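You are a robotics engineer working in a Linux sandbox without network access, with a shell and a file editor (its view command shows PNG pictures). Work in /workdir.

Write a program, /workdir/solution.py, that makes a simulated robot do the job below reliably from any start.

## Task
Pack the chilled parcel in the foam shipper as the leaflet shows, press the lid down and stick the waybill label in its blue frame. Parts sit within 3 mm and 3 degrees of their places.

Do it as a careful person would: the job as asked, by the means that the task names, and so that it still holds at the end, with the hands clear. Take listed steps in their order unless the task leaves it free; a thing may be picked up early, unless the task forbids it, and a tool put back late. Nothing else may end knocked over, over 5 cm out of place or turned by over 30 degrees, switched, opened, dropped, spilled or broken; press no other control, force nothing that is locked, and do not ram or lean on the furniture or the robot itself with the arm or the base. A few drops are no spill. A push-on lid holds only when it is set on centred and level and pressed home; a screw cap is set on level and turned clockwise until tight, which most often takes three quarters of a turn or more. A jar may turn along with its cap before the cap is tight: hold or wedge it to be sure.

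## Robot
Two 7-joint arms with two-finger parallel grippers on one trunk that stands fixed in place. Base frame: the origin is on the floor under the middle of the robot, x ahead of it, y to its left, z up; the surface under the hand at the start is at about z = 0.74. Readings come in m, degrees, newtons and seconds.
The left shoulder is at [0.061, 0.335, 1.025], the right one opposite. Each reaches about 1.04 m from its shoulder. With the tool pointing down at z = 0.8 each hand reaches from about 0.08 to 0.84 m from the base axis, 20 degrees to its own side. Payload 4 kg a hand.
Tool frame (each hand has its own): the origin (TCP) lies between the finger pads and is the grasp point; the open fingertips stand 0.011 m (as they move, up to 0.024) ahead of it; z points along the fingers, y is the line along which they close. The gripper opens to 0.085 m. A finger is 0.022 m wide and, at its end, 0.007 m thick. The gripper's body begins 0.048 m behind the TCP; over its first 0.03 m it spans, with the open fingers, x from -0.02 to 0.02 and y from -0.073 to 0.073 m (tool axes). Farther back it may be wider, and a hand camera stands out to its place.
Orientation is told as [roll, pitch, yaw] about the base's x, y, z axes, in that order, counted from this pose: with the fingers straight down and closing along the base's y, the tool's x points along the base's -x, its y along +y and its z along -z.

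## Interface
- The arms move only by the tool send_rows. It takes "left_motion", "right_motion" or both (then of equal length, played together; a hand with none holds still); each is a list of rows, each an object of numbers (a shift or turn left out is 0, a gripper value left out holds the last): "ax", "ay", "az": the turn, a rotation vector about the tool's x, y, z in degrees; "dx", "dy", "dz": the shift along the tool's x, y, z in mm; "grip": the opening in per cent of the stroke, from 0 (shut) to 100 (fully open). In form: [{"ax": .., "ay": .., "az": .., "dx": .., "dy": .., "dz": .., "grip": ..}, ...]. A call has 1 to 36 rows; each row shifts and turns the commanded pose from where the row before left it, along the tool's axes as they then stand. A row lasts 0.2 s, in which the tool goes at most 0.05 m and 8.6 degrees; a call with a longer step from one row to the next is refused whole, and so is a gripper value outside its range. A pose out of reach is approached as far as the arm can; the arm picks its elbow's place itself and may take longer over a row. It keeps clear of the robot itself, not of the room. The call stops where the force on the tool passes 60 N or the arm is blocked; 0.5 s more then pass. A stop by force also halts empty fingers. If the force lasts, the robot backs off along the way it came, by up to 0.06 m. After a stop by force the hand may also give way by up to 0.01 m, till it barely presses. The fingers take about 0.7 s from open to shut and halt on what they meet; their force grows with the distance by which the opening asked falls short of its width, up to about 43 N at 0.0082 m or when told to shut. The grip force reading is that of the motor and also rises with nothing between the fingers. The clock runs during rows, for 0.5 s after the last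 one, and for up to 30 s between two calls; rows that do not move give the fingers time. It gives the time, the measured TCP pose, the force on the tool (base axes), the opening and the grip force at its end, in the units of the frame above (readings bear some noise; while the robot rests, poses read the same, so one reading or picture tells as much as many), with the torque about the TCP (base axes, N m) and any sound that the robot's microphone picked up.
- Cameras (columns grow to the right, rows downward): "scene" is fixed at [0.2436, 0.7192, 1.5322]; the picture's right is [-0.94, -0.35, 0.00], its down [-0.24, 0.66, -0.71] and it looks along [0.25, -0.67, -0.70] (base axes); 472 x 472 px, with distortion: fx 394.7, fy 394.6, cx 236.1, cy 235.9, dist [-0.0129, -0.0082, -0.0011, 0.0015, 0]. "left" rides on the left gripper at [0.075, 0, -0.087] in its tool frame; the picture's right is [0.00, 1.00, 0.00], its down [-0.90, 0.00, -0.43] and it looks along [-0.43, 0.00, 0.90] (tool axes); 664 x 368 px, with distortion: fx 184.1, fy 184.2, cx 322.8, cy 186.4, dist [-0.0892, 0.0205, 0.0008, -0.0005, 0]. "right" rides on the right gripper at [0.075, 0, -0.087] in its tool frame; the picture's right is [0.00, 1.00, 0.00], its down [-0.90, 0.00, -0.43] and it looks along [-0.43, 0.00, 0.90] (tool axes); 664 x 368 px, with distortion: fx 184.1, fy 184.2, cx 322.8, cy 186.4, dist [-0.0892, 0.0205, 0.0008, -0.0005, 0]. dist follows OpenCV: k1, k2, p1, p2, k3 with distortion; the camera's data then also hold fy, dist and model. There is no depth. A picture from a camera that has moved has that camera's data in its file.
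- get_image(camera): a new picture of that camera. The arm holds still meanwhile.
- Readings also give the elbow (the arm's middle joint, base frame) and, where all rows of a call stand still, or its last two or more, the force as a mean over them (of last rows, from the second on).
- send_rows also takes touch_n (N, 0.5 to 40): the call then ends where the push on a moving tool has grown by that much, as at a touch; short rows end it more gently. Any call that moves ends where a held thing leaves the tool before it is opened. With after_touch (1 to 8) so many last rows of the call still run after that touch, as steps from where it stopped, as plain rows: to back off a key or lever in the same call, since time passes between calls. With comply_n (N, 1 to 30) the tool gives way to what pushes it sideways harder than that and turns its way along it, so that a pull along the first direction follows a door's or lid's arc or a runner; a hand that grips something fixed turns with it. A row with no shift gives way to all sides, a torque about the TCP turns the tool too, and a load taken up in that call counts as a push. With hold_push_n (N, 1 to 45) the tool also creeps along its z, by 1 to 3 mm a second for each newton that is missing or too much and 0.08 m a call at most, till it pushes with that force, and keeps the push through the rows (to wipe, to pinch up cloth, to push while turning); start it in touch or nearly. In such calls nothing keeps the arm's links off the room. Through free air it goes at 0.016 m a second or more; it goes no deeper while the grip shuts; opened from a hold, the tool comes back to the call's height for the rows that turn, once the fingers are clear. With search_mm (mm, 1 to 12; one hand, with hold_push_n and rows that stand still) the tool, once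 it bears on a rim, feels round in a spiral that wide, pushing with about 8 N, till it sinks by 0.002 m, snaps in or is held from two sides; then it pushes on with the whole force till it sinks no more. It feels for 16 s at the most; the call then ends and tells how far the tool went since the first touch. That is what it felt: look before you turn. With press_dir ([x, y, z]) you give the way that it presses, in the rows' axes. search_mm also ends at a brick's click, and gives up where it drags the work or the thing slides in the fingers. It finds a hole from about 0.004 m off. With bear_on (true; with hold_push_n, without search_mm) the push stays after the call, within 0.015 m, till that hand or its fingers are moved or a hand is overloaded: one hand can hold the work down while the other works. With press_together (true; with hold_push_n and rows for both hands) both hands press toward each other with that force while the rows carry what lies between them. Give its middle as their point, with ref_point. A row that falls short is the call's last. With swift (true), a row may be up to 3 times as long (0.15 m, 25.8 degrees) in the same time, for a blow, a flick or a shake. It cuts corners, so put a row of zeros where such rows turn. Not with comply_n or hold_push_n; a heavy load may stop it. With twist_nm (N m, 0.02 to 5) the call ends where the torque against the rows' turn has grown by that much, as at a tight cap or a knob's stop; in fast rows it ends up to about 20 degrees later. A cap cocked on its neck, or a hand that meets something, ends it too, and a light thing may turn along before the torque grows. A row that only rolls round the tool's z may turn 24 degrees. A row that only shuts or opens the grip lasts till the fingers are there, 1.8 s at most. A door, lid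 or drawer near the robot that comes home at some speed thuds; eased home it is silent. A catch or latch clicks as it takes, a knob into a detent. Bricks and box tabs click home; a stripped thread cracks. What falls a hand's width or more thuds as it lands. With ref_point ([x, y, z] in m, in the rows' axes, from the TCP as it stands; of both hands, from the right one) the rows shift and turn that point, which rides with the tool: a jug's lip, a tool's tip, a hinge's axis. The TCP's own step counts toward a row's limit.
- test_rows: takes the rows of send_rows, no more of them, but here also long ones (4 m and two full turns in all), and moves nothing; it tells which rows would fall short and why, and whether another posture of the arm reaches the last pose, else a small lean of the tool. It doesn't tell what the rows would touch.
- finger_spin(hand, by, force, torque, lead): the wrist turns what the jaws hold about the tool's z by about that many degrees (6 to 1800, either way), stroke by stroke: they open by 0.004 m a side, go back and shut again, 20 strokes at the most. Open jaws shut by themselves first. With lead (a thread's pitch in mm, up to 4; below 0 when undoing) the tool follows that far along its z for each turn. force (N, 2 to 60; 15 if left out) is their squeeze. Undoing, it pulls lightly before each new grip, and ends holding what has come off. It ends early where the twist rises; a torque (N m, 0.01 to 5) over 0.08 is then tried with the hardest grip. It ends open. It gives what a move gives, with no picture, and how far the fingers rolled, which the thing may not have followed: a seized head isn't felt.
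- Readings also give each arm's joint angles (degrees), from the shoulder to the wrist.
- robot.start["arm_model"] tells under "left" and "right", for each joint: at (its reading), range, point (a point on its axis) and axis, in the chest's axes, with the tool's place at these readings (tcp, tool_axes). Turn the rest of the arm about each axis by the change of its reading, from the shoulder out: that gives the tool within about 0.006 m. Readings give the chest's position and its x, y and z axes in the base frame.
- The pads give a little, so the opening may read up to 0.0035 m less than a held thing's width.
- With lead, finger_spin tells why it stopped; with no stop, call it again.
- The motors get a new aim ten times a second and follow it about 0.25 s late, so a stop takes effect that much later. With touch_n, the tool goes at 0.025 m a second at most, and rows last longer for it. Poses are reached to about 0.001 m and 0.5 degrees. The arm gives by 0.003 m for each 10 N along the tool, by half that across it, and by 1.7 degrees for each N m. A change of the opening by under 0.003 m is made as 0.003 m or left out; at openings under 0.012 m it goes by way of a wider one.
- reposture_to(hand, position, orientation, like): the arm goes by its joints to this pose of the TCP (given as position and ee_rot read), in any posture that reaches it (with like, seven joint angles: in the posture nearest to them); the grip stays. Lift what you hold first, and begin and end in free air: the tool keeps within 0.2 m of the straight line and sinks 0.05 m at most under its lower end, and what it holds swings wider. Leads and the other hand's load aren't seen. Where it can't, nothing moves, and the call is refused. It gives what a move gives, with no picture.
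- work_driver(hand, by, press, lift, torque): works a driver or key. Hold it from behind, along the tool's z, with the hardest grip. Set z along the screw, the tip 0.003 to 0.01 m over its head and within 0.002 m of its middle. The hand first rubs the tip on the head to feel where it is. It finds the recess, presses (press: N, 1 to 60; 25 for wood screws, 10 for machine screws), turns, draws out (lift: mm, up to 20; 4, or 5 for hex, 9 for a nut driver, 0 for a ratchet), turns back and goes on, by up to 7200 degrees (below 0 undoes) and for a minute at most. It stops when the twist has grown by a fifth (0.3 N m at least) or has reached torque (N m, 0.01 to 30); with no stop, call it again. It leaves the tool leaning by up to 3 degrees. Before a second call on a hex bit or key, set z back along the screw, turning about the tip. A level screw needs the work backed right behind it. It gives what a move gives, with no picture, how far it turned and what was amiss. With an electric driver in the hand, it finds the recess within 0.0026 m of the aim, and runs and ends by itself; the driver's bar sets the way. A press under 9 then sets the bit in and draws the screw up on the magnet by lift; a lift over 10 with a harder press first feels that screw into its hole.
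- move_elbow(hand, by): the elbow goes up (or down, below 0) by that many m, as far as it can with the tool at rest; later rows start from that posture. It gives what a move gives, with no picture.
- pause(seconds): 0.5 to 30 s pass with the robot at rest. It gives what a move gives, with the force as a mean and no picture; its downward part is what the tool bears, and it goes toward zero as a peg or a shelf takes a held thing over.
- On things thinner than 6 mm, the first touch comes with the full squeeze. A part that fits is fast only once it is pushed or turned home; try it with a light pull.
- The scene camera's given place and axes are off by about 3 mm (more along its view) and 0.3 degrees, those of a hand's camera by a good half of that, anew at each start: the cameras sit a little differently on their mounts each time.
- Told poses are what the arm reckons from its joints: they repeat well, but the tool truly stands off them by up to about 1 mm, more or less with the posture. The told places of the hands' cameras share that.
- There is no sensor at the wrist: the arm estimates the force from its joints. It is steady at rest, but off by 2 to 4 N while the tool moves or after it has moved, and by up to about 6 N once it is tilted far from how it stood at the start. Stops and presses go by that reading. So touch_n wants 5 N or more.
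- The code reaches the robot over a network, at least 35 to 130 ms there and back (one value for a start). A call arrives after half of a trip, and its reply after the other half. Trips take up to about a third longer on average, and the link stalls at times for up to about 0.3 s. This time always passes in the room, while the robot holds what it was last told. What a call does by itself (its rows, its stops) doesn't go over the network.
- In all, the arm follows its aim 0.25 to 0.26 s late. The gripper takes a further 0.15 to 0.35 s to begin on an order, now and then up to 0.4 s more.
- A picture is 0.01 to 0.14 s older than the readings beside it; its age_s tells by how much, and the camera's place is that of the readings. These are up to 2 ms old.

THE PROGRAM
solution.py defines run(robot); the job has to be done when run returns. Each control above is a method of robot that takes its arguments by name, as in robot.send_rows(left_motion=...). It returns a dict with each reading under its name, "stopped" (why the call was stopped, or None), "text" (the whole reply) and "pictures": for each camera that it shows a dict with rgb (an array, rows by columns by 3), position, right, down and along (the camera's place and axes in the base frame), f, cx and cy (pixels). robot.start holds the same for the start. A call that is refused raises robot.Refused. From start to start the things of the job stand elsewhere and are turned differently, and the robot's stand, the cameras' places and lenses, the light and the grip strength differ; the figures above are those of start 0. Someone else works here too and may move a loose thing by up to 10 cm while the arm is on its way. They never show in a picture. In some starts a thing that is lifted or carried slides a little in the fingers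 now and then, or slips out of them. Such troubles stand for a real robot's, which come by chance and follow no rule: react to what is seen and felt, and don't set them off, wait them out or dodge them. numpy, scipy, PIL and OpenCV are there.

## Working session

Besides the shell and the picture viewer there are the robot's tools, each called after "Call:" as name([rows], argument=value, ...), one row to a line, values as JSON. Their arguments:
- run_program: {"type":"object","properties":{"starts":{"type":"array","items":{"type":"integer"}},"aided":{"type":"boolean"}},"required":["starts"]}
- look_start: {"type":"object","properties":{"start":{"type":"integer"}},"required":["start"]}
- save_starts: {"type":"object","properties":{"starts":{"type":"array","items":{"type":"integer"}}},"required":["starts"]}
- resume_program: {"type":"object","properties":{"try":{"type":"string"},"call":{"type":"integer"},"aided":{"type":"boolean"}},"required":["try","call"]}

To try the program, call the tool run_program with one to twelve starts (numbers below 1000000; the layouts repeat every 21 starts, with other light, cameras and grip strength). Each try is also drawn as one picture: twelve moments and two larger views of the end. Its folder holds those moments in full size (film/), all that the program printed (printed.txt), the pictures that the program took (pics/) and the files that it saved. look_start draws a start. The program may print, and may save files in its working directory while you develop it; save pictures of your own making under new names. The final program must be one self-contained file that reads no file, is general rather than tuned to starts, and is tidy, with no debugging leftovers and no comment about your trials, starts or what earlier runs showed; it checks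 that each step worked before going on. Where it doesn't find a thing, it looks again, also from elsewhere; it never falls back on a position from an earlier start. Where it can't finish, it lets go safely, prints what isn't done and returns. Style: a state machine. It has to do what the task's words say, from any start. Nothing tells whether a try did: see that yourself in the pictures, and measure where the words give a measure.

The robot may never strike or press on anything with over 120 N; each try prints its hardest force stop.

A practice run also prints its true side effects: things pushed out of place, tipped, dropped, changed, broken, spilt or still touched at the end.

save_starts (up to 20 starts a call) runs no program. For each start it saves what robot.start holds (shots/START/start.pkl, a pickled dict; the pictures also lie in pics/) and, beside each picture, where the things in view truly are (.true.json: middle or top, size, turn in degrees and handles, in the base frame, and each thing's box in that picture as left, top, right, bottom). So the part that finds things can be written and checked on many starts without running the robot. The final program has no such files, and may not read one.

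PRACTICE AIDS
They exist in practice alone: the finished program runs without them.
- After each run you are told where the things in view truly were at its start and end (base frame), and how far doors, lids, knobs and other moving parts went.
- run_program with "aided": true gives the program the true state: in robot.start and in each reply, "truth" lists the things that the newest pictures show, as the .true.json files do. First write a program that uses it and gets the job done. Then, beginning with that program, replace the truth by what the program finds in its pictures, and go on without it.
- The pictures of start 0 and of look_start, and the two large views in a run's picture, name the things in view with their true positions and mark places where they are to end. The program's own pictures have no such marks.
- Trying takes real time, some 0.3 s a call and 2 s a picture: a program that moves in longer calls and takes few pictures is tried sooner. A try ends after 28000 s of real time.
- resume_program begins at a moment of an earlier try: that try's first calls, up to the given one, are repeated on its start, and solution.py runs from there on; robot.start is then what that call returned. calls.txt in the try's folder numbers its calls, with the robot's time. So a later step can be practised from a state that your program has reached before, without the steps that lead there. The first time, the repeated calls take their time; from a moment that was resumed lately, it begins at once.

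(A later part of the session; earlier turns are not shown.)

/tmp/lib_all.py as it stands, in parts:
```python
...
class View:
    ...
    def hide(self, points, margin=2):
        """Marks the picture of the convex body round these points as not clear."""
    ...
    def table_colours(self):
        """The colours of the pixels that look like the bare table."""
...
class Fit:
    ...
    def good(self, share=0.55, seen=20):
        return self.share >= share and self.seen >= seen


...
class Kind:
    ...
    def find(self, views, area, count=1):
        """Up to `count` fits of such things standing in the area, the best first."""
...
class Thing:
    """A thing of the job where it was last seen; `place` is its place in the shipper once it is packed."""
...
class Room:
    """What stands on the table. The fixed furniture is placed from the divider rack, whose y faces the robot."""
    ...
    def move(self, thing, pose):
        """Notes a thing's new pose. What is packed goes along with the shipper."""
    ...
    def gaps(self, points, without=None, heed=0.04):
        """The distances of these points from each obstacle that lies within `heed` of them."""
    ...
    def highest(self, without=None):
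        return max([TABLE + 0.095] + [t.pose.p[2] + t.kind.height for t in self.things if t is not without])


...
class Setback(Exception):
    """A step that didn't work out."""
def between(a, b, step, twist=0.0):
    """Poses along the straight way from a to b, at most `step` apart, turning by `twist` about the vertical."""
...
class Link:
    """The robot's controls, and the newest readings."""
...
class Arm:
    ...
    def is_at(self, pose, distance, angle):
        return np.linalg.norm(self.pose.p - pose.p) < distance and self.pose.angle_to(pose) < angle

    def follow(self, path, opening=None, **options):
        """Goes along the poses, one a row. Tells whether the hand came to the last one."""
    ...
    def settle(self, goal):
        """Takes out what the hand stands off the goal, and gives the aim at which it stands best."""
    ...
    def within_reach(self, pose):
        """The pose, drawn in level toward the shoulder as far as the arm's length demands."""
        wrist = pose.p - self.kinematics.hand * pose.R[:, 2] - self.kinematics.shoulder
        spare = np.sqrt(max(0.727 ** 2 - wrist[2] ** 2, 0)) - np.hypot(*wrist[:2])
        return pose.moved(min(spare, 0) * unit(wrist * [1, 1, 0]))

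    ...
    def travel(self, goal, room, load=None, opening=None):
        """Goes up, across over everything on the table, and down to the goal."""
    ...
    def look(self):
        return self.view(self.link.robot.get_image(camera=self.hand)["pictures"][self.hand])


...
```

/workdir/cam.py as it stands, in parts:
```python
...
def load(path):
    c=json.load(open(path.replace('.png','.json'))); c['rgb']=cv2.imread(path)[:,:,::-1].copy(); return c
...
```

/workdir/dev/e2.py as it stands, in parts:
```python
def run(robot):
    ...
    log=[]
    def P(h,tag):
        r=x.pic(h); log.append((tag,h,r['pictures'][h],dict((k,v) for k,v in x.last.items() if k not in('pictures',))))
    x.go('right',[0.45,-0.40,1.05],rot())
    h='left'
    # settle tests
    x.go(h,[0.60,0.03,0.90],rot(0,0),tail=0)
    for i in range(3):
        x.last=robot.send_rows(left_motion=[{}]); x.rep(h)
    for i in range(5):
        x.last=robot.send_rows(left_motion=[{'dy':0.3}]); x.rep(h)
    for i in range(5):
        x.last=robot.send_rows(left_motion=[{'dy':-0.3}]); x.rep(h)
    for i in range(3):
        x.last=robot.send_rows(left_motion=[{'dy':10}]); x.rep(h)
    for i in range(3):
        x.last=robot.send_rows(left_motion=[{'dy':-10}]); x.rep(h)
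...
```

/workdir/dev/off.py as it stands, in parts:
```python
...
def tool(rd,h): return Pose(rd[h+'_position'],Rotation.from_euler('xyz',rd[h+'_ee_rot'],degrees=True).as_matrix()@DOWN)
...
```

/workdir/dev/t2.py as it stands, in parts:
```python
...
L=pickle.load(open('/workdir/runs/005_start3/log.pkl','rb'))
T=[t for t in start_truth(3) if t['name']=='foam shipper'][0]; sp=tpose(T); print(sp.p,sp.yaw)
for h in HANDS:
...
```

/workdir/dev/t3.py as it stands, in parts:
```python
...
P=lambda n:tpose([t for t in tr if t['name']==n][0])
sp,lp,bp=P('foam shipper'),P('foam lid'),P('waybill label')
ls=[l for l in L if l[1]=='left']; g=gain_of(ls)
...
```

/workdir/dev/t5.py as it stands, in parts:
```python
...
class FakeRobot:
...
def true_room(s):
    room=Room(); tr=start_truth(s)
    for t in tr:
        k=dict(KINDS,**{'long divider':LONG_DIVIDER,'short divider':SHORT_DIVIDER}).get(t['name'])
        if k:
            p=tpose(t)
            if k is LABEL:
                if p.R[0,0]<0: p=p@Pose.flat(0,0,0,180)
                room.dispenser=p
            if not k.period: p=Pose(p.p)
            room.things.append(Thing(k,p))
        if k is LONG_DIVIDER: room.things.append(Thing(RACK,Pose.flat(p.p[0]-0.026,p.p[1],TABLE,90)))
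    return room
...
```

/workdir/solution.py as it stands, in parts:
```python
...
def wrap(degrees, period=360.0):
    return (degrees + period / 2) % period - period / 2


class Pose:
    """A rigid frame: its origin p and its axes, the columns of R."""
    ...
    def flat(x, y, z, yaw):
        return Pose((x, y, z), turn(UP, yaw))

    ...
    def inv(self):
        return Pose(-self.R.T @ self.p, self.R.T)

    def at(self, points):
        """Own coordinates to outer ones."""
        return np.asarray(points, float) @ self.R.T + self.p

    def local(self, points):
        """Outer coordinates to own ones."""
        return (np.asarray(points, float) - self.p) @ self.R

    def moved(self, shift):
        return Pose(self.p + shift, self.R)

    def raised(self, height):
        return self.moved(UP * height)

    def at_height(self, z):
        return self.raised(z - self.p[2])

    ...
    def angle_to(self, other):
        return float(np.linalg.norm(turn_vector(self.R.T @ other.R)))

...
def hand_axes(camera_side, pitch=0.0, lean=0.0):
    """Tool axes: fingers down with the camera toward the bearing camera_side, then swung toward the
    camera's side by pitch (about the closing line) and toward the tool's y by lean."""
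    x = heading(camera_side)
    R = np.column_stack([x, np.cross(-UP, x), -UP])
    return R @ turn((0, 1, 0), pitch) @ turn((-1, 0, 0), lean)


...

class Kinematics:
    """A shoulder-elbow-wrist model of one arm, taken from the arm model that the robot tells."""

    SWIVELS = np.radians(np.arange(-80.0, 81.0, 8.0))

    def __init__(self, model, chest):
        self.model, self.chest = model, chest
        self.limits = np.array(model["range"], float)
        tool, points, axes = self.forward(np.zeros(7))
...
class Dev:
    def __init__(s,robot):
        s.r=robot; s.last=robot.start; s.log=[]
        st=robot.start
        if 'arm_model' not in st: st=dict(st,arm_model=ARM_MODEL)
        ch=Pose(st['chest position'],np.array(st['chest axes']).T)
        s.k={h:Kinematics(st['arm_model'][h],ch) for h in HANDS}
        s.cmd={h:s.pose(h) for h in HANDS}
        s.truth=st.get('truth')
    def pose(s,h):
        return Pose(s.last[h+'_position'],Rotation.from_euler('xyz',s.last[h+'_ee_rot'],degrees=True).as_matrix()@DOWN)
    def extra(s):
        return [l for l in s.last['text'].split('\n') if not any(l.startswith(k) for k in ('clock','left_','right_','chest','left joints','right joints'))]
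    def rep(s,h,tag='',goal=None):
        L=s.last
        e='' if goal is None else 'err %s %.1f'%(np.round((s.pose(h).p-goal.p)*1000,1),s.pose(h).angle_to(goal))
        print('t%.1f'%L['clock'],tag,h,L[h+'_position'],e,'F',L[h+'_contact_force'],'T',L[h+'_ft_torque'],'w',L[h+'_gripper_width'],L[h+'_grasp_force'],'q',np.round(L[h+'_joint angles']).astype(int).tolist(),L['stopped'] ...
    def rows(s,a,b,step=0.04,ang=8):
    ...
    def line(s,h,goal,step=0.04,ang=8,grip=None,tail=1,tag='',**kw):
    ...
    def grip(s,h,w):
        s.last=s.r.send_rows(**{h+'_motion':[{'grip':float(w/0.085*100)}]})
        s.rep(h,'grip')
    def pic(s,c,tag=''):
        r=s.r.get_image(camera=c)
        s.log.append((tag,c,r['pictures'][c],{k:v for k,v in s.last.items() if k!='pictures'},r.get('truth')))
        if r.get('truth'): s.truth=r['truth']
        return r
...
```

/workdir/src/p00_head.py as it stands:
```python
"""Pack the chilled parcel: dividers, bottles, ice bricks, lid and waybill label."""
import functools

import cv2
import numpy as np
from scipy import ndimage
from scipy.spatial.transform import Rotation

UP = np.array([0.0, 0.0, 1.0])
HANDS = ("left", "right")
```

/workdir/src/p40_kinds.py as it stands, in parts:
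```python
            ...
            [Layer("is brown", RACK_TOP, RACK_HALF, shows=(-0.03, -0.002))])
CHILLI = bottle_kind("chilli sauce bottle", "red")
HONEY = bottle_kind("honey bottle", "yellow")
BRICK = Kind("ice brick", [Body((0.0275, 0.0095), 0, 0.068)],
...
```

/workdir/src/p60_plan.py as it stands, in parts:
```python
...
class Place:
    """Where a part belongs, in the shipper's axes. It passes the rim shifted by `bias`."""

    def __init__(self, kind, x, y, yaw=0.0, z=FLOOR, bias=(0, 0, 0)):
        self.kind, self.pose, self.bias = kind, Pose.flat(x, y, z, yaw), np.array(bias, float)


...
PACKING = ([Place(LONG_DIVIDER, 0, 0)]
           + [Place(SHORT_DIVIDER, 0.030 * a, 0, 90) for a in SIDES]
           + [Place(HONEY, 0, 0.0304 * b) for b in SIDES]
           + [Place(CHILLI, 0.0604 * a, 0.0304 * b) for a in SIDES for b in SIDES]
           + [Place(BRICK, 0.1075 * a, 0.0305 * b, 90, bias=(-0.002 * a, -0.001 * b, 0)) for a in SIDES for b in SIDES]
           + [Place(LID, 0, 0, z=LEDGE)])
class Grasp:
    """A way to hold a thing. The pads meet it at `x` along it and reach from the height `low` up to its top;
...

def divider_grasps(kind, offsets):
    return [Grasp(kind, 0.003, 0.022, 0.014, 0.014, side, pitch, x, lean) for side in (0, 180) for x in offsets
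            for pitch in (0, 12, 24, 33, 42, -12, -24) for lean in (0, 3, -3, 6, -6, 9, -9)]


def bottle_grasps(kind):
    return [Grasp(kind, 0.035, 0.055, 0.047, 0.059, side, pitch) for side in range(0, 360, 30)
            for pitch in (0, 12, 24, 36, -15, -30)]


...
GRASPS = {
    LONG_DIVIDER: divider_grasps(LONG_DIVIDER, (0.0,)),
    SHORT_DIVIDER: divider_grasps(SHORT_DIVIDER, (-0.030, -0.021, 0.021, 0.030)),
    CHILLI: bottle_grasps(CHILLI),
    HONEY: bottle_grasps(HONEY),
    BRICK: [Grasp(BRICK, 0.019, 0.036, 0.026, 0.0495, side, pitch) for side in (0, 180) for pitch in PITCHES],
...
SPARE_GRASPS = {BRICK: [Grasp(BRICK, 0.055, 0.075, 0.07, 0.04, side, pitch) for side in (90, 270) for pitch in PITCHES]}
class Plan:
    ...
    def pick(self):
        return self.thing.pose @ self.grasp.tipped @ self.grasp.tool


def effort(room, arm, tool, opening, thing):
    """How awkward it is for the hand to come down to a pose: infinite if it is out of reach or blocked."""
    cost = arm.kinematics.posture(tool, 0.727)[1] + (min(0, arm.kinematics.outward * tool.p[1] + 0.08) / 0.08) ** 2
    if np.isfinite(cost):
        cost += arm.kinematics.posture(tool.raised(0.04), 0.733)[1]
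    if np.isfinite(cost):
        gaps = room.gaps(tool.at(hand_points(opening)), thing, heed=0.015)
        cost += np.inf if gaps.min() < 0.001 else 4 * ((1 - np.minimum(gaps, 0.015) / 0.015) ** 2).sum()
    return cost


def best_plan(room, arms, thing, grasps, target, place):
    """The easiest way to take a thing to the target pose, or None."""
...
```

```bash
cd /workdir && python3 - <<'E'
s=open('/workdir/src/p60_plan.py').read()
old=s[s.index("def divider_grasps"):s.index("def bottle_grasps")]
new='''def divider_grasps(kind, offsets):
    return [Grasp(kind, 0.003, 0.020, 0.014, low, side, pitch, x, lean, cost) for low, cost in ((0.014, 0), (0.022, 4))
            for side in (0, 180) for x in offsets for pitch in (0, 12, 24, 33, 42, -12, -24)
            for lean in (0, 3, -3, 6, -6, 9, -9)]


'''
s=s.replace(old,new)
open('/workdir/src/p60_plan.py','w').write(s)
E
cd dev && python3 t5.py | cut -c1-60 | sed -n '7p;12p;15p;16p;20p'
```

```text
6 0.7s lR12/9:14 sR0:5 sR0/9:6 hR0:0 hR24:3 cR0:0 cR0:1 cR0:
11 1.3s lR12/6:10 sR0:8 sR0/3:3 hR0:0 hR0:0 cR0:0 cR0:1 cR0:
14 0.6s lR12/9:14 sR0/3:3 sR0/9:6 hR0:0 hR0:0 cR0:0 cR0:1 cR
15 1.5s lL12/6:9 sL12/3:9 sL12:4 hR0:2 hR0:0 cR0:0 cR12:2 cR
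19 1.1s lR24/9:19 sR12:11 sR12/9:8 hR0:0 hR0:0 cR0:0 cR12:2 
```

```bash
cd /workdir && cat > src/p70_job.py <<'E'


# ---------------------------------------------------------------- the job

STOCK = {SHIPPER: 1, LID: 1, LABEL: 1, CHILLI: 4, HONEY: 2, BRICK: 4}
BENCH = (0.22, 0.96, -0.68, 0.60)
DIVIDERS = (LONG_DIVIDER, SHORT_DIVIDER)


def around(point, radius):
    return point[0] - radius, point[0] + radius, point[1] - radius, point[1] + radius


def apart(a, b):
    return float(np.hypot(*(a.p - b.p)[:2]))


def racked(rack, views):
    """Fits of the dividers that stand in a rack at this pose."""
    fits = [(kind, Fit(kind.shape, rack @ Pose((0, slot, RACK_TOP)), views, reaches=(4, 2, 2)))
            for kind, slot in zip((LONG_DIVIDER, SHORT_DIVIDER, SHORT_DIVIDER), RACK_SLOTS)]
    return [(kind, fit) for kind, fit in fits if fit.good(0.3)]


class Job:
    """A state machine: each state is a method that does one step, checks it and gives the next state."""

    def __init__(self, robot):
        self.link, self.room = Link(robot), Room()
        self.arms = [Arm(self.link, hand) for hand in HANDS]
        self.plan = None
        self.setbacks = 0

    def run(self, state=None):
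        state = state or self.survey
        while state:
            try:
                state = state()
            except Setback as setback:
                print(f"{state.__name__}: {setback}")
                self.setbacks += 1
                state = self.recover

    def use(self, arm):
        """Puts the other arm out of the way."""
        self.arms.sort(key=lambda other: other is not arm)
        idle = self.arms[1]
        if not idle.is_at(idle.rest, 0.01, 5):
            idle.travel(idle.rest, self.room, opening=FULL_OPENING)

    # ---- finding things

    def survey(self):
        views = {arm: [arm.view(self.link.readings["pictures"][arm.hand])] for arm in self.arms}
        for arm in sorted(self.arms, key=lambda arm: -abs(arm.pose.p[1])):
            self.use(arm)
            out = arm.kinematics.outward
            for x, y, side in ((0.56, 0.42, -90), (0.56, 0.18, -90), (0.58, 0.04, 0)):
                arm.travel(Pose((x, out * y, 1.03), hand_axes(out * side)), self.room)
                views[arm].append(arm.look())
            arm.gain = TABLE_COLOUR / np.median(np.vstack([view.table_colours() for view in views[arm]]), 0)
            for view in views[arm]:
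                view.rgb *= arm.gain.astype(np.float32)
            self.calibrate(arm, views[arm])
        self.take_stock(sum(views.values(), []))
        return self.choose

    def find_shipper(self, views, area):
        lids = LID.find(views, area)
        fits = [fit for fit in SHIPPER.find(views, area, 2)
                if not any(apart(fit.pose, lid.pose) < 0.05 and lid.good(0.5) for lid in lids)]
        return fits[0] if fits else None

    def calibrate(self, arm, views):
        shipper = self.find_shipper(views, BENCH)
        if not shipper:
            raise Setback("the shipper isn't in sight")
        for side, height in ((-60, 0.92), (10, 0.90), (100, 0.88)):
            axes = hand_axes(-arm.kinematics.outward * side)
            arm.travel(arm.within_reach(Pose(shipper.pose.p - 0.025 * axes[:, 0], axes).at_height(height)), self.room)
            views.append(arm.look())
        arm.mount, share = calibrate(views, [(SHIPPER.shape, shipper.pose)], arm.mount)
        for view in views:
            view.camera = view.told @ arm.mount
        if share < 0.6:
            raise Setback("the shipper's pictures don't agree")

    def take_stock(self, views):
        room = self.room
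        racks = [fit.pose if fit.pose.R[0, 1] < 0 else fit.pose @ Pose.flat(0, 0, 0, 180)
                 for fit in RACK.find(views, BENCH, 3)]
        rack = max(racks, key=lambda pose: sum(fit.share for _, fit in racked(pose, views)))
        room.things = [Thing(RACK, rack), Thing(SHIPPER, self.find_shipper(views, BENCH).pose)]
        room.things += [Thing(kind, fit.pose) for kind, fit in racked(rack, views)]
        area = (*BENCH[:2], rack.p[1] - 0.52, rack.p[1] + 0.58)
        for kind, count in STOCK.items():
            if kind is not SHIPPER:
                room.things += [Thing(kind, fit.pose) for fit in kind.find(views, area, count)]
        for label in room.all(LABEL):
            room.dispenser = label.pose = label.pose if label.pose.R[0, 0] > 0 else label.pose @ Pose.flat(0, 0, 0, 180)

    def locate(self, thing, view):
        """Notes where this view shows the thing and its like nearby. Tells whether it shows the thing."""
        kind, room = thing.kind, self.room
        if kind in DIVIDERS:
            fit = Fit(kind.shape, thing.pose, [view], reaches=(6, 3, 2))
            if fit.good():
                room.move(thing, fit.pose)
            return fit.good()
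        loose = [other for other in room.all(kind) if not other.place]
        fits = [fit for fit in kind.find([view], around(thing.pose.p, 0.14), len(loose) + 1)
                if fit.good() and apart(fit.pose, room.one(SHIPPER).pose) > 0.08]
        for other, fit in sorted(((o, f) for o in loose for f in fits), key=lambda pair: apart(pair[0].pose, pair[1].pose)):
            if other in loose and fit in fits and apart(other.pose, fit.pose) < 0.14:
                room.move(other, fit.pose)
                loose.remove(other)
                fits.remove(fit)
        return thing not in loose

    def sight_shipper(self, view):
        """Notes where this view shows the shipper. Tells whether it is about where it was."""
        shipper = self.room.one(SHIPPER)
        fit = Fit(SHIPPER.shape, shipper.pose, [view], reaches=(7, 4, 2, 2))
        if fit.good():
            self.room.move(shipper, fit.pose)
        return fit.good()

    # ---- packing

    def choose(self):
        room, shipper = self.room, self.room.one(SHIPPER)
        place = next((p for p in PACKING if not any(thing.place is p for thing in room.things)), None)
        if not place:
            return self.press_lid
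        loose = sorted((t for t in room.all(place.kind) if not t.place), key=lambda t: apart(t.pose, shipper.pose))
        for thing in loose:
            self.plan = best_plan(room, self.arms, thing, GRASPS[thing.kind], shipper.pose @ place.pose, place)
            if self.plan:
                return self.approach
        for thing in loose:
            self.plan = staging_plan(room, self.arms, thing, shipper.pose @ place.pose)
            if self.plan:
                return self.approach
        raise Setback(f"no {place.kind.name} can be taken")

    def approach(self):
        plan, arm = self.plan, self.plan.arm
        self.use(arm)
        planned = plan.thing.pose
        arm.travel(arm.within_reach(plan.pick().raised(plan.grasp.depth + 0.018)), self.room, opening=plan.grasp.opening)
        if not self.locate(plan.thing, arm.look()):
            raise Setback(f"the {plan.thing.kind.name} isn't where it was")
        if apart(planned, plan.thing.pose) > 0.008 or planned.angle_to(plan.thing.pose) > 8:
            return self.choose
        return self.take

    def take(self):
        plan, arm = self.plan, self.plan.arm
        pick, depth = plan.pick(), plan.grasp.depth
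        arm.line(pick.raised(depth + 0.005))
        if not arm.line(pick, 0.005, touch_n=10):
            raise Setback("the fingers met something")
        arm.settle(pick)
        arm.grip(0)
        if not -0.005 < arm.width - plan.grasp.width < 0.003:
            raise Setback("the fingers missed")
        if not plan.grasp.tipped.tilt:
            plan.note_hold(arm.pose)
        arm.line(arm.aim.moved((plan.thing.pose @ plan.grasp.tipped).R[:, 2] * 0.02), 0.007)
        return self.carry

    def carry(self):
        plan, arm, room = self.plan, self.plan.arm, self.room
        height = room.highest(plan.thing) + 0.014 - plan.target(room).p[2]
        arm.travel(arm.within_reach(plan.put(room).raised(height)), room, plan)
        view = arm.look()
        for body in plan.thing.kind.bodies:
            view.hide((arm.pose @ plan.in_hand).at(body.corners))
        if plan.place.packed and not self.sight_shipper(view) and plan.thing.kind is not LID:
            raise Setback("the shipper isn't where it was")
        return self.insert

    def insert(self):
        plan, arm, room = self.plan, self.plan.arm, self.room
        put, bias = plan.put(room), room.one(SHIPPER).pose.R @ plan.place.bias
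        rim = TABLE + LIP - plan.target(room).p[2] if plan.place.packed else 0.0
        entry = put.moved(bias).raised(rim + 0.005)
        arm.line(put.moved(bias).at_height(arm.aim.p[2]))
        if not arm.line(entry, 0.005, touch_n=8):
            raise Setback("it met something above the shipper")
        offset = arm.settle(entry).p - entry.p
        corners = [arm.aim] + [pose.moved(offset) for pose in
                               (entry.raised(-0.011), put.raised(rim - 0.013), put.raised(0.008), put.raised(-0.006))
                               if pose.p[2] > put.p[2] + 0.0079 or pose.p[2] < put.p[2] - 0.0059]
        path = [pose for a, b in zip(corners, corners[1:]) for pose in between(a, b, 0.004 if b is not corners[-1] else 0.002)]
        arm.follow(path, touch_n=8)
        if arm.pose.p[2] > put.p[2] + 0.02:
            raise Setback("it doesn't go in")
        plan.thing.pose = plan.target(room)
        plan.thing.place = plan.place if plan.place.packed else None
        arm.grip(plan.grasp.release)
        arm.line(arm.aim.raised(plan.grasp.depth + 0.008), 0.01)
        return self.inspect

    def inspect(self):
        plan, arm, room = self.plan, self.plan.arm, self.room
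        arm.line(arm.within_reach(arm.aim.at_height(room.highest() + 0.06)), opening=FULL_OPENING)
        view = arm.look()
        if plan.thing.kind is not LID:
            self.sight_shipper(view)
        return self.choose

    def press_lid(self):
        return None

    def recover(self):
        return None


def run(robot):
    Job(robot).run()
E
python3 - <<'E'
s=open('/workdir/src/p60_plan.py').read()
s=s.replace('''    """Where a part belongs, in the shipper's axes. It passes the rim shifted by `bias`."""

    def __init__(self, kind, x, y, yaw=0.0, z=FLOOR, bias=(0, 0, 0)):
        self.kind, self.pose, self.bias = kind, Pose.flat(x, y, z, yaw), np.array(bias, float)
''','''    """Where a part belongs, in the shipper's axes; it passes the rim shifted by `bias`.
    A place that isn't `packed` is a spot on the table, in the base's axes."""

    def __init__(self, kind, x, y, yaw=0.0, z=FLOOR, bias=(0, 0, 0), packed=True):
        self.kind, self.pose, self.bias, self.packed = kind, Pose.flat(x, y, z, yaw), np.array(bias, float), packed
''')
s=s.replace('''        return self.thing.pose @ self.grasp.tipped @ self.grasp.tool

''','''        return self.thing.pose @ self.grasp.tipped @ self.grasp.tool

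    def note_hold(self, tool):
        """Notes where the thing sits in fingers that have shut on it at this pose: they square it to the pads."""
        self.in_hand.p[[0, 2]] = tool.local(self.thing.pose.p)[[0, 2]]

    def target(self, room):
        frame = room.one(SHIPPER).pose if self.place.packed else Pose()
        return frame @ self.place.pose @ Pose.flat(0, 0, 0, self.spin)

    def put(self, room):
        return self.target(room) @ self.in_hand.inv()

''')
s+='''

def staging_plan(room, arms, thing, target):
    """A way to set a thing down on a free spot from which it can be packed, or None."""
    kind = thing.kind
    spots = [Pose.flat(x, y, TABLE, yaw) for x in np.arange(0.34, 0.7, 0.04) for y in np.arange(-0.44, 0.45, 0.04)
             for yaw in (0, 45, 90, 135)[:4 if kind.period else 1]]
    spots.sort(key=lambda spot: np.linalg.norm(spot.p - thing.pose.p))
    free = (spot for spot in spots if np.sort(room.gaps(spot.at(kind.corners) + 0.02 * UP, thing))[1:2].min(initial=1) > 0.035)
    for spot in itertools.islice(free, 40):
        place = Place(kind, *spot.p[:2], spot.yaw, TABLE, packed=False)
        plan = best_plan(room, arms, thing, GRASPS[kind] + SPARE_GRASPS.get(kind, []), spot, place)
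        if plan and best_plan(room, arms, Thing(kind, spot), GRASPS[kind], target, place):
            return plan
    return None
'''
open('/workdir/src/p60_plan.py','w').write(s)
s=open('/workdir/src/p00_head.py').read()
s=s.replace("import functools\n","import functools\nimport itertools\n")
open('/workdir/src/p00_head.py','w').write(s)
E
cat > dev/d_log.py <<'E'


# ================= development wrapper (not part of the final program) =================
import pickle, time, traceback, os, sys
_LOG = open('log.txt', 'w', buffering=1)
def dlog(*a): print(*a, file=_LOG)
NAMES = {SHIPPER: 'foam shipper', LID: 'foam lid', LABEL: 'waybill label', CHILLI: 'chilli sauce bottle', HONEY: 'honey bottle',
         BRICK: 'ice brick', LONG_DIVIDER: 'long divider', SHORT_DIVIDER: 'short divider'}
def r1(v, k=1000): return np.round(np.array(v) * k, 1).tolist()
class Spy:
    def __init__(s, robot, n0=0):
        s._r, s.Refused, s.start, s.n, s.truth, s.pics, s.state, s.job = robot, robot.Refused, robot.start, n0, robot.start.get('truth'), [], '', None
        s.first = {}
    def __getattr__(s, name):
        f = getattr(s._r, name)
        def call(**kw):
            r = f(**kw); s.n += 1
            if name == 'get_image':
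                s.truth = r.get('truth')
                s.pics.append((s.state, kw['camera'], r['pictures'][kw['camera']], {k: v for k, v in s.job.link.readings.items() if k not in ('pictures', 'truth', 'arm_model')}, s.truth, s.n))
                with open('pics.pkl', 'ab') as fh: pickle.dump(s.pics.pop(), fh)
                s.report(kw['camera'])
            else:
                h = kw.get('hand') or ('left' if 'left_motion' in kw else 'right')
                if h + '_position' in r:
                    extra = [l for l in r['text'].split('\n') if l and not any(l.startswith(k) for k in ('clock', 'left_', 'right_', 'chest', 'left joints', 'right joints'))]
                    dlog('  #%d t%.1f %s %s n%d' % (s.n, r['clock'], name[:5], h[0], len(kw.get(h + '_motion', []))), r[h + '_position'], 'F', r[h + '_contact_force'], 'w', r[h + '_gripper_width'], r[h + '_grasp_force'],
                         'q', np.round(r[h + '_joint angles']).astype(int).tolist(), ' '.join(extra)[:200])
            return r
        return call
    def true(s, thing, near):
        T = [t for t in s.truth or [] if t['name'] == NAMES.get(thing.kind)]
        return min(T, key=lambda t: np.linalg.norm(np.array(t['centre']) - near), default=None)
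    def report(s, cam):
        job = s.job; plan = job.plan
        msg = '  #%d pic %s' % (s.n, cam)
        if s.truth and plan:
            th = plan.thing; held = s.state in ('carry', 'insert', 'take') 
            pose = plan.arm.pose @ plan.in_hand if held else th.pose
            mid = pose.at([0, 0, th.kind.height / 2]); t = s.true(th, mid)
            if t:
                frame = plan.arm.pose.R if held else job.room.one(SHIPPER).pose.R if th.place else np.eye(3)
                yaw = wrap(t['yaw'] + (90 if th.kind in (BRICK, LABEL) else 0) - pose.yaw, 180) if th.kind.period else 0
                msg += ' | true-believed %s %s yaw %.1f tilt %s' % ('tool' if held else 'box' if th.place else 'base', r1((np.array(t['centre']) - mid) @ frame), yaw, t['tilt'])
            sh = job.room.one(SHIPPER); t = s.true(sh, sh.pose.p)
            if t: msg += ' | shipper %s %.1f' % (r1((np.array(t['centre']) - sh.pose.p)[:2]), wrap(t['yaw'] - sh.pose.yaw, 180))
        dlog(msg)
_fit_init = Fit.__init__
def _fit(self, shape, guess, *a, **k):
    _fit_init(self, shape, guess, *a, **k)
    caller = sys._getframe(1).f_code.co_name
    if caller not in ('find', '<listcomp>', 'racked'):
        dlog('     fit[%s] share %.2f n%d shift %s turn %.1f' % (caller, self.share, self.seen, r1(self.pose.p - guess.p), self.pose.angle_to(guess)))
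Fit.__init__ = _fit
KIND_LIST = [SHIPPER, LID, LABEL, RACK, CHILLI, HONEY, BRICK, LONG_DIVIDER, SHORT_DIVIDER]
class Pk(pickle.Pickler):
    def persistent_id(s, o):
        if isinstance(o, Kind): return ('kind', o.name)
        if isinstance(o, Place) and o in PACKING: return ('place', PACKING.index(o))
        if isinstance(o, Link): return ('link', 0)
        if type(o).__name__ in ('Pose', 'Thing', 'Room', 'Arm', 'Kinematics', 'Plan', 'Grasp', 'Place') and False: return None
class Un(pickle.Unpickler):
    def persistent_load(s, p): return [k for k in KIND_LIST if k.name == p[1]][0] if p[0] == 'kind' else PACKING[p[1]] if p[0] == 'place' else s.link
    def find_class(s, m, n): return globals()[n] if n in globals() and isinstance(globals()[n], type) else super().find_class(m, n)
def snapshot(job, state, n):
    import types
    mod = sys.modules.setdefault(Pose.__module__, types.ModuleType(Pose.__module__))
    for k, v in globals().items():
        if isinstance(v, type) and v.__module__ == Pose.__module__: setattr(mod, k, v)
    os.makedirs('snap', exist_ok=True)
    with open('snap/%04d_%s.pkl' % (n, state), 'wb') as f:
        Pk(f).dump({k: v for k, v in job.__dict__.items() if not callable(v)})
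RESUME = None; STOP_AT = None; HOOK = None
def run(robot):
    spy = Spy(robot)
    if RESUME:
        spy.n = int(os.path.basename(RESUME[0]).split('_')[0])
        job = Job.__new__(Job); link = Link(spy); u = Un(open(RESUME[0], 'rb')); u.link = link
        job.__dict__.update(u.load())
    else:
        job = Job(spy)
    spy.job = job
    def traced(name):
        f = getattr(Job, name)
        def state():
            spy.state = name; t0 = time.process_time()
            p = job.plan
            dlog('== %s #%d t%.1f %s' % (name, spy.n, job.link.readings.get('clock', 0), ('%s %s pitch %d lean %d depth %d cost %.0f' % (p.thing.kind.name, p.arm.hand, np.degrees(np.arcsin(p.grasp.tool.R[2, 0])), p.grasp.tipped.tilt, p.grasp.depth * 1000, p.cost)) if p and name == 'approach' else ''))
            if name in SNAP_STATES: snapshot(job, name, spy.n)
            if STOP_AT and STOP_AT(job, name): return None
            try:
                return f(job)
            except Setback as e:
                dlog('!! setback', e); raise
        state.__name__ = name
        return state
    for name in STATE_NAMES:
        if hasattr(Job, name): setattr(job, name, traced(name))
    try:
        if HOOK: HOOK(job, spy)
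        else: job.run(getattr(job, RESUME[1])) if RESUME else job.run()
    except Exception:
        dlog(traceback.format_exc()); print(traceback.format_exc()[-600:])
    dlog('== end t%.1f' % job.link.readings.get('clock', 0))
STATE_NAMES = 'survey choose approach take carry insert inspect press_lid recover'.split()
SNAP_STATES = 'choose press_lid recover'.split()
E
cat > mk.sh <<'E'
#!/bin/bash
# development build: mk.sh [extra files]
cd /workdir; cat src/p*.py dev/d_log.py "$@" > solution.py; python3 -m py_compile solution.py
E
./mk.sh && cd dev && python3 - <<'E'
from t5 import *
for s in (0,10):
    link=Link(FakeRobot(s)); arms=[Arm(link,h) for h in HANDS]; room=true_room(s); sh=room.one(SHIPPER)
    t=max(room.all(BRICK),key=lambda t:t.pose.p[0]); t0=time.time()
    p=staging_plan(room,arms,t,sh.pose@PACKING[-2].pose); print(t.pose.p,t.pose.yaw,time.time()-t0,p and (p.place.pose.p,p.place.pose.yaw,p.grasp.width,p.cost))
E
```

```text
[0.88  0.264 0.74 ] -123.99999999999997 0.04073619842529297 (array([0.66, 0.32, 0.74]), 0.0, 0.055, np.float64(4.742108516500084))
[0.884 0.271 0.74 ] 35.0 0.0359036922454834 (array([0.66, 0.32, 0.74]), 89.99999999999999, 0.055, np.float64(8.272401684511621))
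```

Call:
run_program(starts=[0,3], aided=true)

```text
start 0: the program ran to its end; ended at 111 s after 39 calls; force stops 0; side effects: cold long is still touched; picture: runs/008_start0/film.png
truly, at the start (base frame, m): foam shipper middle [0.571, -0.093, 0.771], turned -91.0 degrees; long divider middle [0.763, -0.07, 0.767], turned -90.0 degrees; short divider middle [0.725, -0.07, 0.767], turned -90.0 degrees; short divider middle [0.687, -0.07, 0.767], turned -90.0 degrees; chilli sauce bottle middle [0.387, -0.196, 0.779], turned 24.0 degrees; honey bottle middle [0.439, -0.112, 0.779], turned 86.0 degrees; chilli sauce bottle middle [0.592, -0.333, 0.779], turned -156.0 degrees; chilli sauce bottle middle [0.525, -0.457, 0.779], turned -10.0 degrees; honey bottle middle [0.638, -0.454, 0.779], turned 58.0 degrees; chilli sauce bottle middle [0.37, -0.359, 0.779], turned 145.0 degrees; ice brick middle [0.799, 0.25, 0.774], turned 16.0 degrees; ice brick middle [0.568, 0.326, 0.774], turned -56.0 degrees; ice brick middle [0.422, 0.388, 0.774], turned -174.0 degrees; ice brick middle [0.88, 0.264, 0.774], turned 146.0 degrees; foam lid middle [0.575, 0.169, 0.777], turned -1.0 degrees; waybill label middle [0.731, -0.323, 0.815], turned -104.0 degrees
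truly, at the end (base frame, m): foam shipper middle [0.555, -0.055, 0.771], turned -99.0 degrees; long divider middle [0.57, -0.094, 0.871], turned -91.0 degrees; short divider middle [0.725, -0.07, 0.767], turned -90.0 degrees; short divider middle [0.687, -0.07, 0.767], turned -90.0 degrees; chilli sauce bottle middle [0.387, -0.196, 0.779], turned 24.0 degrees; honey bottle middle [0.439, -0.112, 0.779], turned 86.0 degrees; chilli sauce bottle middle [0.592, -0.333, 0.779], turned -156.0 degrees; chilli sauce bottle middle [0.525, -0.457, 0.779], turned -10.0 degrees; chilli sauce bottle middle [0.37, -0.359, 0.779], turned 145.0 degrees; ice brick middle [0.799, 0.25, 0.774], turned 16.0 degrees; ice brick middle [0.568, 0.326, 0.774], turned -56.0 degrees; ice brick middle [0.422, 0.388, 0.774], turned -174.0 degrees; ice brick middle [0.88, 0.264, 0.774], turned 146.0 degrees; foam lid middle [0.575, 0.169, 0.777], turned -1.0 degrees; waybill label middle [0.731, -0.323, 0.815], turned -104.0 degrees; code plate middle [0.475, 0.57, 0.763], turned -90.0 degrees
carry: the shipper isn't where it was

start 3: the program ran to its end; ended at 169 s after 83 calls; force stops 0; side effects: none; picture: runs/008_start3/film.png
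truly, at the start (base frame, m): foam shipper middle [0.484, 0.077, 0.771], turned 4.0 degrees; long divider middle [0.763, 0.03, 0.767], turned -90.0 degrees; short divider middle [0.725, 0.03, 0.767], turned -90.0 degrees; short divider middle [0.687, 0.03, 0.767], turned -90.0 degrees; chilli sauce bottle middle [0.618, -0.098, 0.779], turned -72.0 degrees; honey bottle middle [0.698, -0.354, 0.779], turned -131.0 degrees; chilli sauce bottle middle [0.566, -0.194, 0.779], turned -36.0 degrees; chilli sauce bottle middle [0.453, -0.356, 0.779], turned 163.0 degrees; honey bottle middle [0.716, -0.128, 0.779], turned 111.0 degrees; chilli sauce bottle middle [0.425, -0.178, 0.779], turned 45.0 degrees; ice brick middle [0.335, 0.349, 0.774], turned 142.0 degrees; ice brick middle [0.623, 0.437, 0.774], turned -33.0 degrees; ice brick middle [0.378, 0.236, 0.774], turned 121.0 degrees; ice brick middle [0.857, 0.391, 0.774], turned -126.0 degrees; foam lid middle [0.588, 0.27, 0.777], turned -2.0 degrees; waybill label middle [0.718, -0.24, 0.815], turned -90.0 degrees
truly, at the end (base frame, m): foam shipper middle [0.484, 0.077, 0.771], turned 4.0 degrees; long divider middle [0.483, 0.077, 0.777], turned 4.0 degrees; short divider middle [0.514, 0.079, 0.777], turned -86.0 degrees; short divider middle [0.453, 0.075, 0.777], turned -86.0 degrees; chilli sauce bottle middle [0.618, -0.098, 0.779], turned -72.0 degrees; honey bottle middle [0.698, -0.354, 0.779], turned -131.0 degrees; chilli sauce bottle middle [0.566, -0.194, 0.779], turned -36.0 degrees; chilli sauce bottle middle [0.453, -0.356, 0.779], turned 163.0 degrees; honey bottle middle [0.716, -0.128, 0.779], turned 111.0 degrees; chilli sauce bottle middle [0.425, -0.178, 0.779], turned 45.0 degrees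; ice brick middle [0.335, 0.349, 0.774], turned 142.0 degrees; ice brick middle [0.623, 0.437, 0.774], turned -33.0 degrees; ice brick middle [0.378, 0.236, 0.774], turned 121.0 degrees; ice brick middle [0.857, 0.391, 0.774], turned -126.0 degrees; foam lid middle [0.588, 0.27, 0.777], turned -2.0 degrees; waybill label middle [0.718, -0.24, 0.815], turned -90.0 degrees
approach: the honey bottle isn't where it was
```

```bash
cd /workdir && cut -c1-230 runs/008_start0/log.txt | tail -32; echo; cut -c1-210 runs/008_start3/log.txt | sed -n '28,200p'
```

```text
  #17 t70.0 send_ r n14 [0.4197, -0.4502, 1.0205] F [-0.9, 1.4, 0.5] w 0.0851 0.0 q [-16, 11, 3, 98, -1, 70, 20] 
  #18 t73.1 send_ l n13 [0.5595, 0.4201, 1.0282] F [1.3, 1.8, 0.3] w 0.0851 0.1 q [-11, 28, 0, 72, 0, 80, 100] 
  #19 pic left
  #20 t75.2 send_ l n7 [0.5604, 0.1794, 1.0289] F [1.1, 0.6, 0.2] w 0.0851 0.0 q [14, 31, -5, 68, 2, 81, 71] 
  #21 pic left
  #22 t78.4 send_ l n13 [0.5799, 0.0397, 1.0288] F [0.5, 1.3, 0.3] w 0.0851 0.1 q [35, 42, 15, 48, -10, 90, -24] 
  #23 pic left
  #24 t82.1 send_ l n9 [0.5435, -0.0752, 0.9193] F [0.8, 0.5, -0.1] w 0.0851 0.1 q [50, 52, 27, 52, -21, 80, -89] 
  #25 pic left
  #26 t84.8 send_ l n10 [0.5311, -0.0491, 0.8997] F [0.7, 0.6, 1.2] w 0.0851 0.1 q [44, 47, 11, 62, -9, 72, -23] 
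  #27 pic left
  #28 t88.0 send_ l n13 [0.5603, -0.0291, 0.8788] F [1.1, 1.5, 0.3] w 0.0851 0.0 q [32, 50, -9, 60, 8, 70, 60] 
  #29 pic left
== choose #29 t88.0 
== approach #29 t88.0 long divider right pitch 12 lean 6 depth 30 cost 9
  #30 t97.4 send_ l n14 [0.4202, 0.4502, 1.0194] F [1.6, 1.4, 0.4] w 0.0851 0.1 q [-4, 12, 18, 99, -4, 70, 23] 
  #31 t101.2 send_ r n16 [0.7578, -0.0711, 0.8333] F [-0.6, 0.5, 1.3] w 0.0201 0.0 q [11, 68, -22, 34, 11, 70, 70] 
  #32 pic right | true-believed base [0.7, -0.3, 0.0] yaw 0.2 tilt 0 | shipper [-15.9, 38.7] -8.3
     fit[locate] share 0.93 n92 shift [0.8, -0.3, 0.0] turn 0.1
== take #32 t101.2 
  #33 t102.2 send_ r n2 [0.7589, -0.0722, 0.8201] F [-0.8, 0.3, 2.1] w 0.0201 0.0 q [11, 69, -22, 35, 11, 69, 70] 
  #34 t104.6 send_ r n9 [0.7583, -0.0721, 0.7846] F [0.2, 0.8, 1.3] w 0.0201 0.1 q [11, 71, -21, 37, 12, 65, 70] 
  #35 t105.5 send_ r n2 [0.7587, -0.0718, 0.7853] F [0.2, 0.8, 1.4] w 0.0201 0.0 q [11, 71, -21, 37, 12, 65, 70] 
  #36 t106.9 send_ r n1 [0.7592, -0.0719, 0.7855] F [2.5, 0.8, 1.3] w 0.0026 37.8 q [11, 71, -21, 37, 12, 65, 70] 
  #37 t108.2 send_ r n4 [0.7568, -0.071, 0.8051] F [0.0, -0.1, -0.2] w 0.0026 37.3 q [11, 69, -21, 37, 11, 66, 70] 
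== carry #37 t108.2 
  #38 t110.7 send_ r n9 [0.5701, -0.0959, 0.8889] F [-1.0, -0.8, 0.9] w 0.0026 38.3 q [4, 42, -25, 81, 7, 55, 63] 
  #39 pic right | true-believed tool [-0.1, -0.2, -0.4] yaw -0.4 tilt 0 | shipper [-15.9, 38.7] -8.3
     fit[sight_shipper] share 0.19 n157 shift [-0.7, -0.7, 0.0] turn 1.2
!! setback the shipper isn't where it was
== recover #39 t110.7 
== end t110.7

  #27 t73.6 send_ l n13 [0.4855, 0.0993, 0.8782] F [-0.6, -0.1, -0.9] w 0.0851 0.1 q [12, 36, -27, 93, 19, 55, 55] 
  #28 pic left
== choose #28 t73.6 
== approach #28 t73.6 long divider left pitch 12 lean 6 depth 30 cost 9
  #29 t82.1 send_ l n10 [0.7574, 0.0301, 0.8317] F [-1.2, -1.1, -1.1] w 0.0201 0.1 q [15, 71, -25, 27, 15, 74, 67] 
  #30 pic left | true-believed base [1.2, 1.1, 0.0] yaw 0.1 tilt 0 | shipper [1.4, 0.4] 0.1
     fit[locate] share 0.85 n94 shift [-0.1, 1.5, 0.0] turn 0.2
== take #30 t82.1 
  #31 t83.2 send_ l n2 [0.7566, 0.0315, 0.8189] F [-0.1, 0.8, -0.8] w 0.0201 0.1 q [14, 72, -25, 29, 15, 72, 67] 
  #32 t85.5 send_ l n9 [0.7563, 0.0314, 0.7832] F [1.7, -1.2, 0.1] w 0.0201 0.0 q [14, 74, -25, 31, 15, 68, 67] 
  #33 t86.5 send_ l n2 [0.7576, 0.0328, 0.7852] F [0.4, -1.1, -1.3] w 0.0201 0.1 q [14, 73, -24, 31, 15, 68, 66] 
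  #34 t87.9 send_ l n1 [0.7577, 0.0323, 0.7855] F [1.9, -0.8, 0.6] w 0.003 30.2 q [14, 73, -25, 32, 15, 67, 67] 
  #35 t89.3 send_ l n4 [0.7555, 0.0316, 0.8044] F [1.0, -0.5, -0.6] w 0.003 29.8 q [14, 72, -25, 31, 15, 69, 66] 
== carry #35 t89.3 
  #36 t93.4 send_ l n17 [0.4804, 0.0765, 0.8889] F [1.4, -0.1, -0.1] w 0.0027 30.2 q [41, 28, 7, 102, 7, 40, -44] 
  #37 pic left | true-believed tool [0.4, -0.3, 0.7] yaw -0.0 tilt 0 | shipper [1.4, 0.4] 0.1
     fit[sight_shipper] share 1.00 n162 shift [-0.1, 0.1, 0.0] turn 0.0
== insert #37 t93.4 
  #38 t94.5 send_ l n2 [0.4806, 0.0763, 0.8888] F [1.5, -0.1, -0.2] w 0.0027 29.9 q [41, 28, 7, 102, 7, 40, -44] 
  #39 t97.1 send_ l n10 [0.4807, 0.0761, 0.8473] F [-0.1, -0.1, 0.4] w 0.0027 29.7 q [41, 32, 7, 105, 7, 34, -44] 
  #40 t98.1 send_ l n2 [0.4807, 0.076, 0.8476] F [-0.1, -0.1, 0.3] w 0.0027 29.9 q [41, 32, 7, 105, 7, 34, -44] 
  #41 t99.0 send_ l n2 [0.4804, 0.0763, 0.849] F [-0.5, -0.7, -0.7] w 0.0027 30.6 q [41, 32, 7, 105, 7, 34, -44] 
  #42 t103.9 send_ l n21 [0.4801, 0.0762, 0.7949] F [-0.8, 1.9, 0.9] w 0.0027 29.7 q [41, 38, 8, 107, 7, 26, -46] stopped in row 21 (left hand): the force on the tool changed by as much as was asked; the comman
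  #43 t105.1 send_ l n1 [0.4801, 0.0762, 0.7949] F [-0.6, 1.8, -0.1] w 0.0141 0.0 q [41, 38, 8, 107, 7, 26, -46] 
  #44 t106.7 send_ l n5 [0.4801, 0.0764, 0.8329] F [0.7, 0.4, -0.8] w 0.0141 0.1 q [41, 34, 8, 106, 7, 31, -45] 
== inspect #44 t106.7 
  #45 t108.1 send_ l n4 [0.4804, 0.076, 0.8948] F [-0.3, -0.7, -2.4] w 0.0851 0.1 q [41, 28, 7, 102, 7, 41, -44] 
  #46 pic left | true-believed box [0.5, 0.3, -0.5] yaw 0.1 tilt 0 | shipper [1.5, 0.3] 0.1
     fit[sight_shipper] share 1.00 n230 shift [0.1, 0.1, 0.0] turn 0.2
== choose #46 t108.1 
== approach #46 t108.1 short divider left pitch 0 lean 0 depth 30 cost 2
  #47 t112.2 send_ l n16 [0.6865, 0.0603, 0.831] F [1.1, -0.7, 0.6] w 0.0201 0.0 q [18, 65, -20, 39, 18, 78, 60] 
  #48 pic left | true-believed base [0.8, -0.3, 0.0] yaw 0.4 tilt 0 | shipper [1.4, 0.2] -0.1
     fit[locate] share 0.86 n64 shift [-0.3, -0.2, 0.0] turn 0.4
== take #48 t112.2 
  #49 t113.2 send_ l n2 [0.6866, 0.0603, 0.8185] F [0.5, -0.5, -0.5] w 0.0201 0.2 q [18, 66, -19, 40, 18, 76, 60] 
  #50 t115.6 send_ l n9 [0.6862, 0.0597, 0.7828] F [1.7, 0.6, 0.7] w 0.0201 0.0 q [17, 68, -19, 42, 18, 72, 60] 
  #51 t116.6 send_ l n2 [0.6856, 0.0605, 0.7838] F [0.9, 0.5, -1.0] w 0.0201 0.1 q [17, 68, -19, 42, 18, 72, 60] 
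  #52 t117.8 send_ l n1 [0.6856, 0.0605, 0.7838] F [0.7, 0.4, -0.7] w 0.0027 30.4 q [17, 68, -19, 42, 18, 72, 59] 
  #53 t119.2 send_ l n4 [0.686, 0.0605, 0.8037] F [0.1, -0.5, -0.2] w 0.0027 30.6 q [17, 66, -19, 41, 18, 74, 60] 
== carry #53 t119.2 
  #54 t121.9 send_ l n10 [0.4499, 0.1049, 0.8872] F [0.6, 0.8, -1.3] w 0.0027 30.1 q [15, 31, -22, 99, 14, 53, 43] 
  #55 pic left | true-believed tool [-0.1, -1.1, 0.2] yaw 0.2 tilt 0 | shipper [1.4, 0.2] -0.1
     fit[sight_shipper] share 1.00 n204 shift [-0.3, 0.3, 0.0] turn 0.0
== insert #55 t121.9 
  #56 t123.0 send_ l n2 [0.4504, 0.1047, 0.887] F [0.7, 0.9, -1.3] w 0.0027 29.7 q [15, 31, -22, 99, 14, 53, 43] 
  #57 t125.6 send_ l n10 [0.4501, 0.1051, 0.8459] F [0.6, 0.9, -0.3] w 0.0027 30.0 q [16, 35, -20, 102, 16, 46, 42] 
  #58 t126.6 send_ l n2 [0.4504, 0.1049, 0.8469] F [0.4, 1.3, -0.5] w 0.0027 30.4 q [16, 35, -20, 102, 16, 47, 42] 
  #59 t131.3 send_ l n21 [0.4508, 0.1053, 0.7931] F [1.7, -0.6, 0.6] w 0.0027 30.0 q [18, 40, -18, 104, 19, 38, 39] stopped in row 21 (left hand): the force on the tool changed by as much as was asked; the comm
  #60 t132.5 send_ l n1 [0.4508, 0.1053, 0.7931] F [2.0, -0.7, -0.1] w 0.0141 0.1 q [18, 40, -18, 104, 19, 38, 39] 
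  #61 t134.1 send_ l n5 [0.4507, 0.1055, 0.8309] F [0.8, -0.4, -1.6] w 0.0141 0.1 q [16, 36, -20, 102, 17, 44, 41] 
== inspect #61 t134.1 
  #62 t135.5 send_ l n4 [0.4504, 0.1058, 0.8952] F [0.1, 0.3, -2.3] w 0.0851 0.0 q [14, 30, -22, 99, 14, 53, 44] 
  #63 pic left | true-believed box [1.7, -0.1, -0.5] yaw 0.9 tilt 0 | shipper [1.7, -0.1] -0.1
     fit[sight_shipper] share 1.00 n215 shift [0.3, -0.0, 0.0] turn 0.0
== choose #63 t135.5 
== approach #63 t135.5 short divider left pitch 12 lean 0 depth 30 cost 4
  #64 t138.2 send_ l n9 [0.724, 0.0613, 0.833] F [0.6, 0.7, -1.4] w 0.0201 0.0 q [11, 68, -24, 34, 12, 76, 68] 
  #65 pic left | true-believed base [0.9, 0.3, 0.0] yaw 0.4 tilt 0 | shipper [1.4, -0.1] -0.1
     fit[locate] share 0.94 n64 shift [-0.6, 1.1, 0.0] turn 0.3
== take #65 t138.2 
  #66 t139.4 send_ l n2 [0.7238, 0.0623, 0.8208] F [-0.1, -0.6, -0.6] w 0.0201 0.1 q [11, 69, -24, 35, 12, 74, 68] 
  #67 t141.8 send_ l n9 [0.7232, 0.0627, 0.7851] F [0.2, -0.8, -0.5] w 0.0201 0.0 q [11, 71, -24, 37, 12, 70, 68] 
  #68 t142.9 send_ l n1 [0.7233, 0.0626, 0.7853] F [0.3, -0.8, -0.4] w 0.0027 30.4 q [11, 71, -24, 37, 12, 70, 68] 
  #69 t144.3 send_ l n4 [0.7236, 0.0626, 0.8061] F [0.5, -0.3, -1.8] w 0.0027 30.2 q [11, 70, -24, 36, 12, 72, 68] 
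== carry #69 t144.3 
  #70 t147.1 send_ l n9 [0.5099, 0.1114, 0.8888] F [-0.2, 0.3, -0.1] w 0.0027 29.8 q [-1, 36, -31, 95, 9, 48, 56] 
  #71 pic left | true-believed tool [0.7, -0.7, 0.7] yaw -0.0 tilt 0 | shipper [1.4, -0.1] -0.1
     fit[sight_shipper] share 1.00 n232 shift [-0.0, -0.4, 0.0] turn 0.0
== insert #71 t147.1 
  #72 t148.2 send_ l n2 [0.5102, 0.1112, 0.8887] F [-0.2, 0.3, 0.0] w 0.0027 30.0 q [-1, 36, -31, 95, 9, 48, 56] 
  #73 t150.8 send_ l n10 [0.5102, 0.1099, 0.848] F [-0.5, -0.1, 0.7] w 0.0027 30.5 q [1, 39, -29, 98, 11, 42, 55] 
  #74 t151.8 send_ l n2 [0.5103, 0.11, 0.8483] F [-0.6, -0.1, 0.7] w 0.0027 29.7 q [1, 39, -29, 98, 11, 42, 55] 
  #75 t152.8 send_ l n2 [0.51, 0.1108, 0.8482] F [-0.3, -0.4, -0.2] w 0.0027 29.9 q [0, 39, -29, 98, 11, 42, 55] 
  #76 t157.5 send_ l n21 [0.5103, 0.1115, 0.7946] F [0.2, -0.5, 1.0] w 0.0027 29.9 q [2, 44, -26, 100, 13, 34, 54] stopped in row 21 (left hand): the force on the tool changed by as much as was asked; the comma
  #77 t158.7 send_ l n1 [0.5103, 0.1115, 0.7946] F [0.5, -0.8, 0.3] w 0.0141 0.1 q [2, 44, -26, 100, 13, 34, 54] 
  #78 t160.3 send_ l n5 [0.5104, 0.1116, 0.8327] F [0.6, -0.3, -1.3] w 0.0141 0.0 q [1, 41, -28, 98, 12, 40, 55] 
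== inspect #78 t160.3 
  #79 t161.7 send_ l n4 [0.5103, 0.1115, 0.8945] F [0.7, -0.8, -1.4] w 0.0851 0.0 q [-1, 35, -31, 95, 9, 48, 56] 
  #80 pic left | true-believed box [1.5, 0.0, -0.5] yaw -0.1 tilt 0 | shipper [1.4, 0.3] -0.1
     fit[sight_shipper] share 1.00 n236 shift [-0.1, -0.1, 0.0] turn 0.0
== choose #80 t161.7 
== approach #80 t161.7 honey bottle right pitch 0 lean 0 depth 19 cost 2
  #81 t165.2 send_ l n14 [0.4201, 0.4504, 1.0193] F [1.0, -1.2, -0.6] w 0.0851 0.1 q [-22, 12, -5, 99, 1, 70, 18] 
  #82 t168.5 send_ r n13 [0.7157, -0.13, 0.8592] F [3.4, 2.7, -0.3] w 0.0551 0.0 q [16, 63, -3, 36, 3, 82, 13] 
  #83 pic right | true-believed base [-0.4, 2.0, 0.0] yaw 0.0 tilt 0 | shipper [1.6, 0.4] -0.1
!! setback the honey bottle isn't where it was
== recover #83 t168.5 
== end t168.5
```

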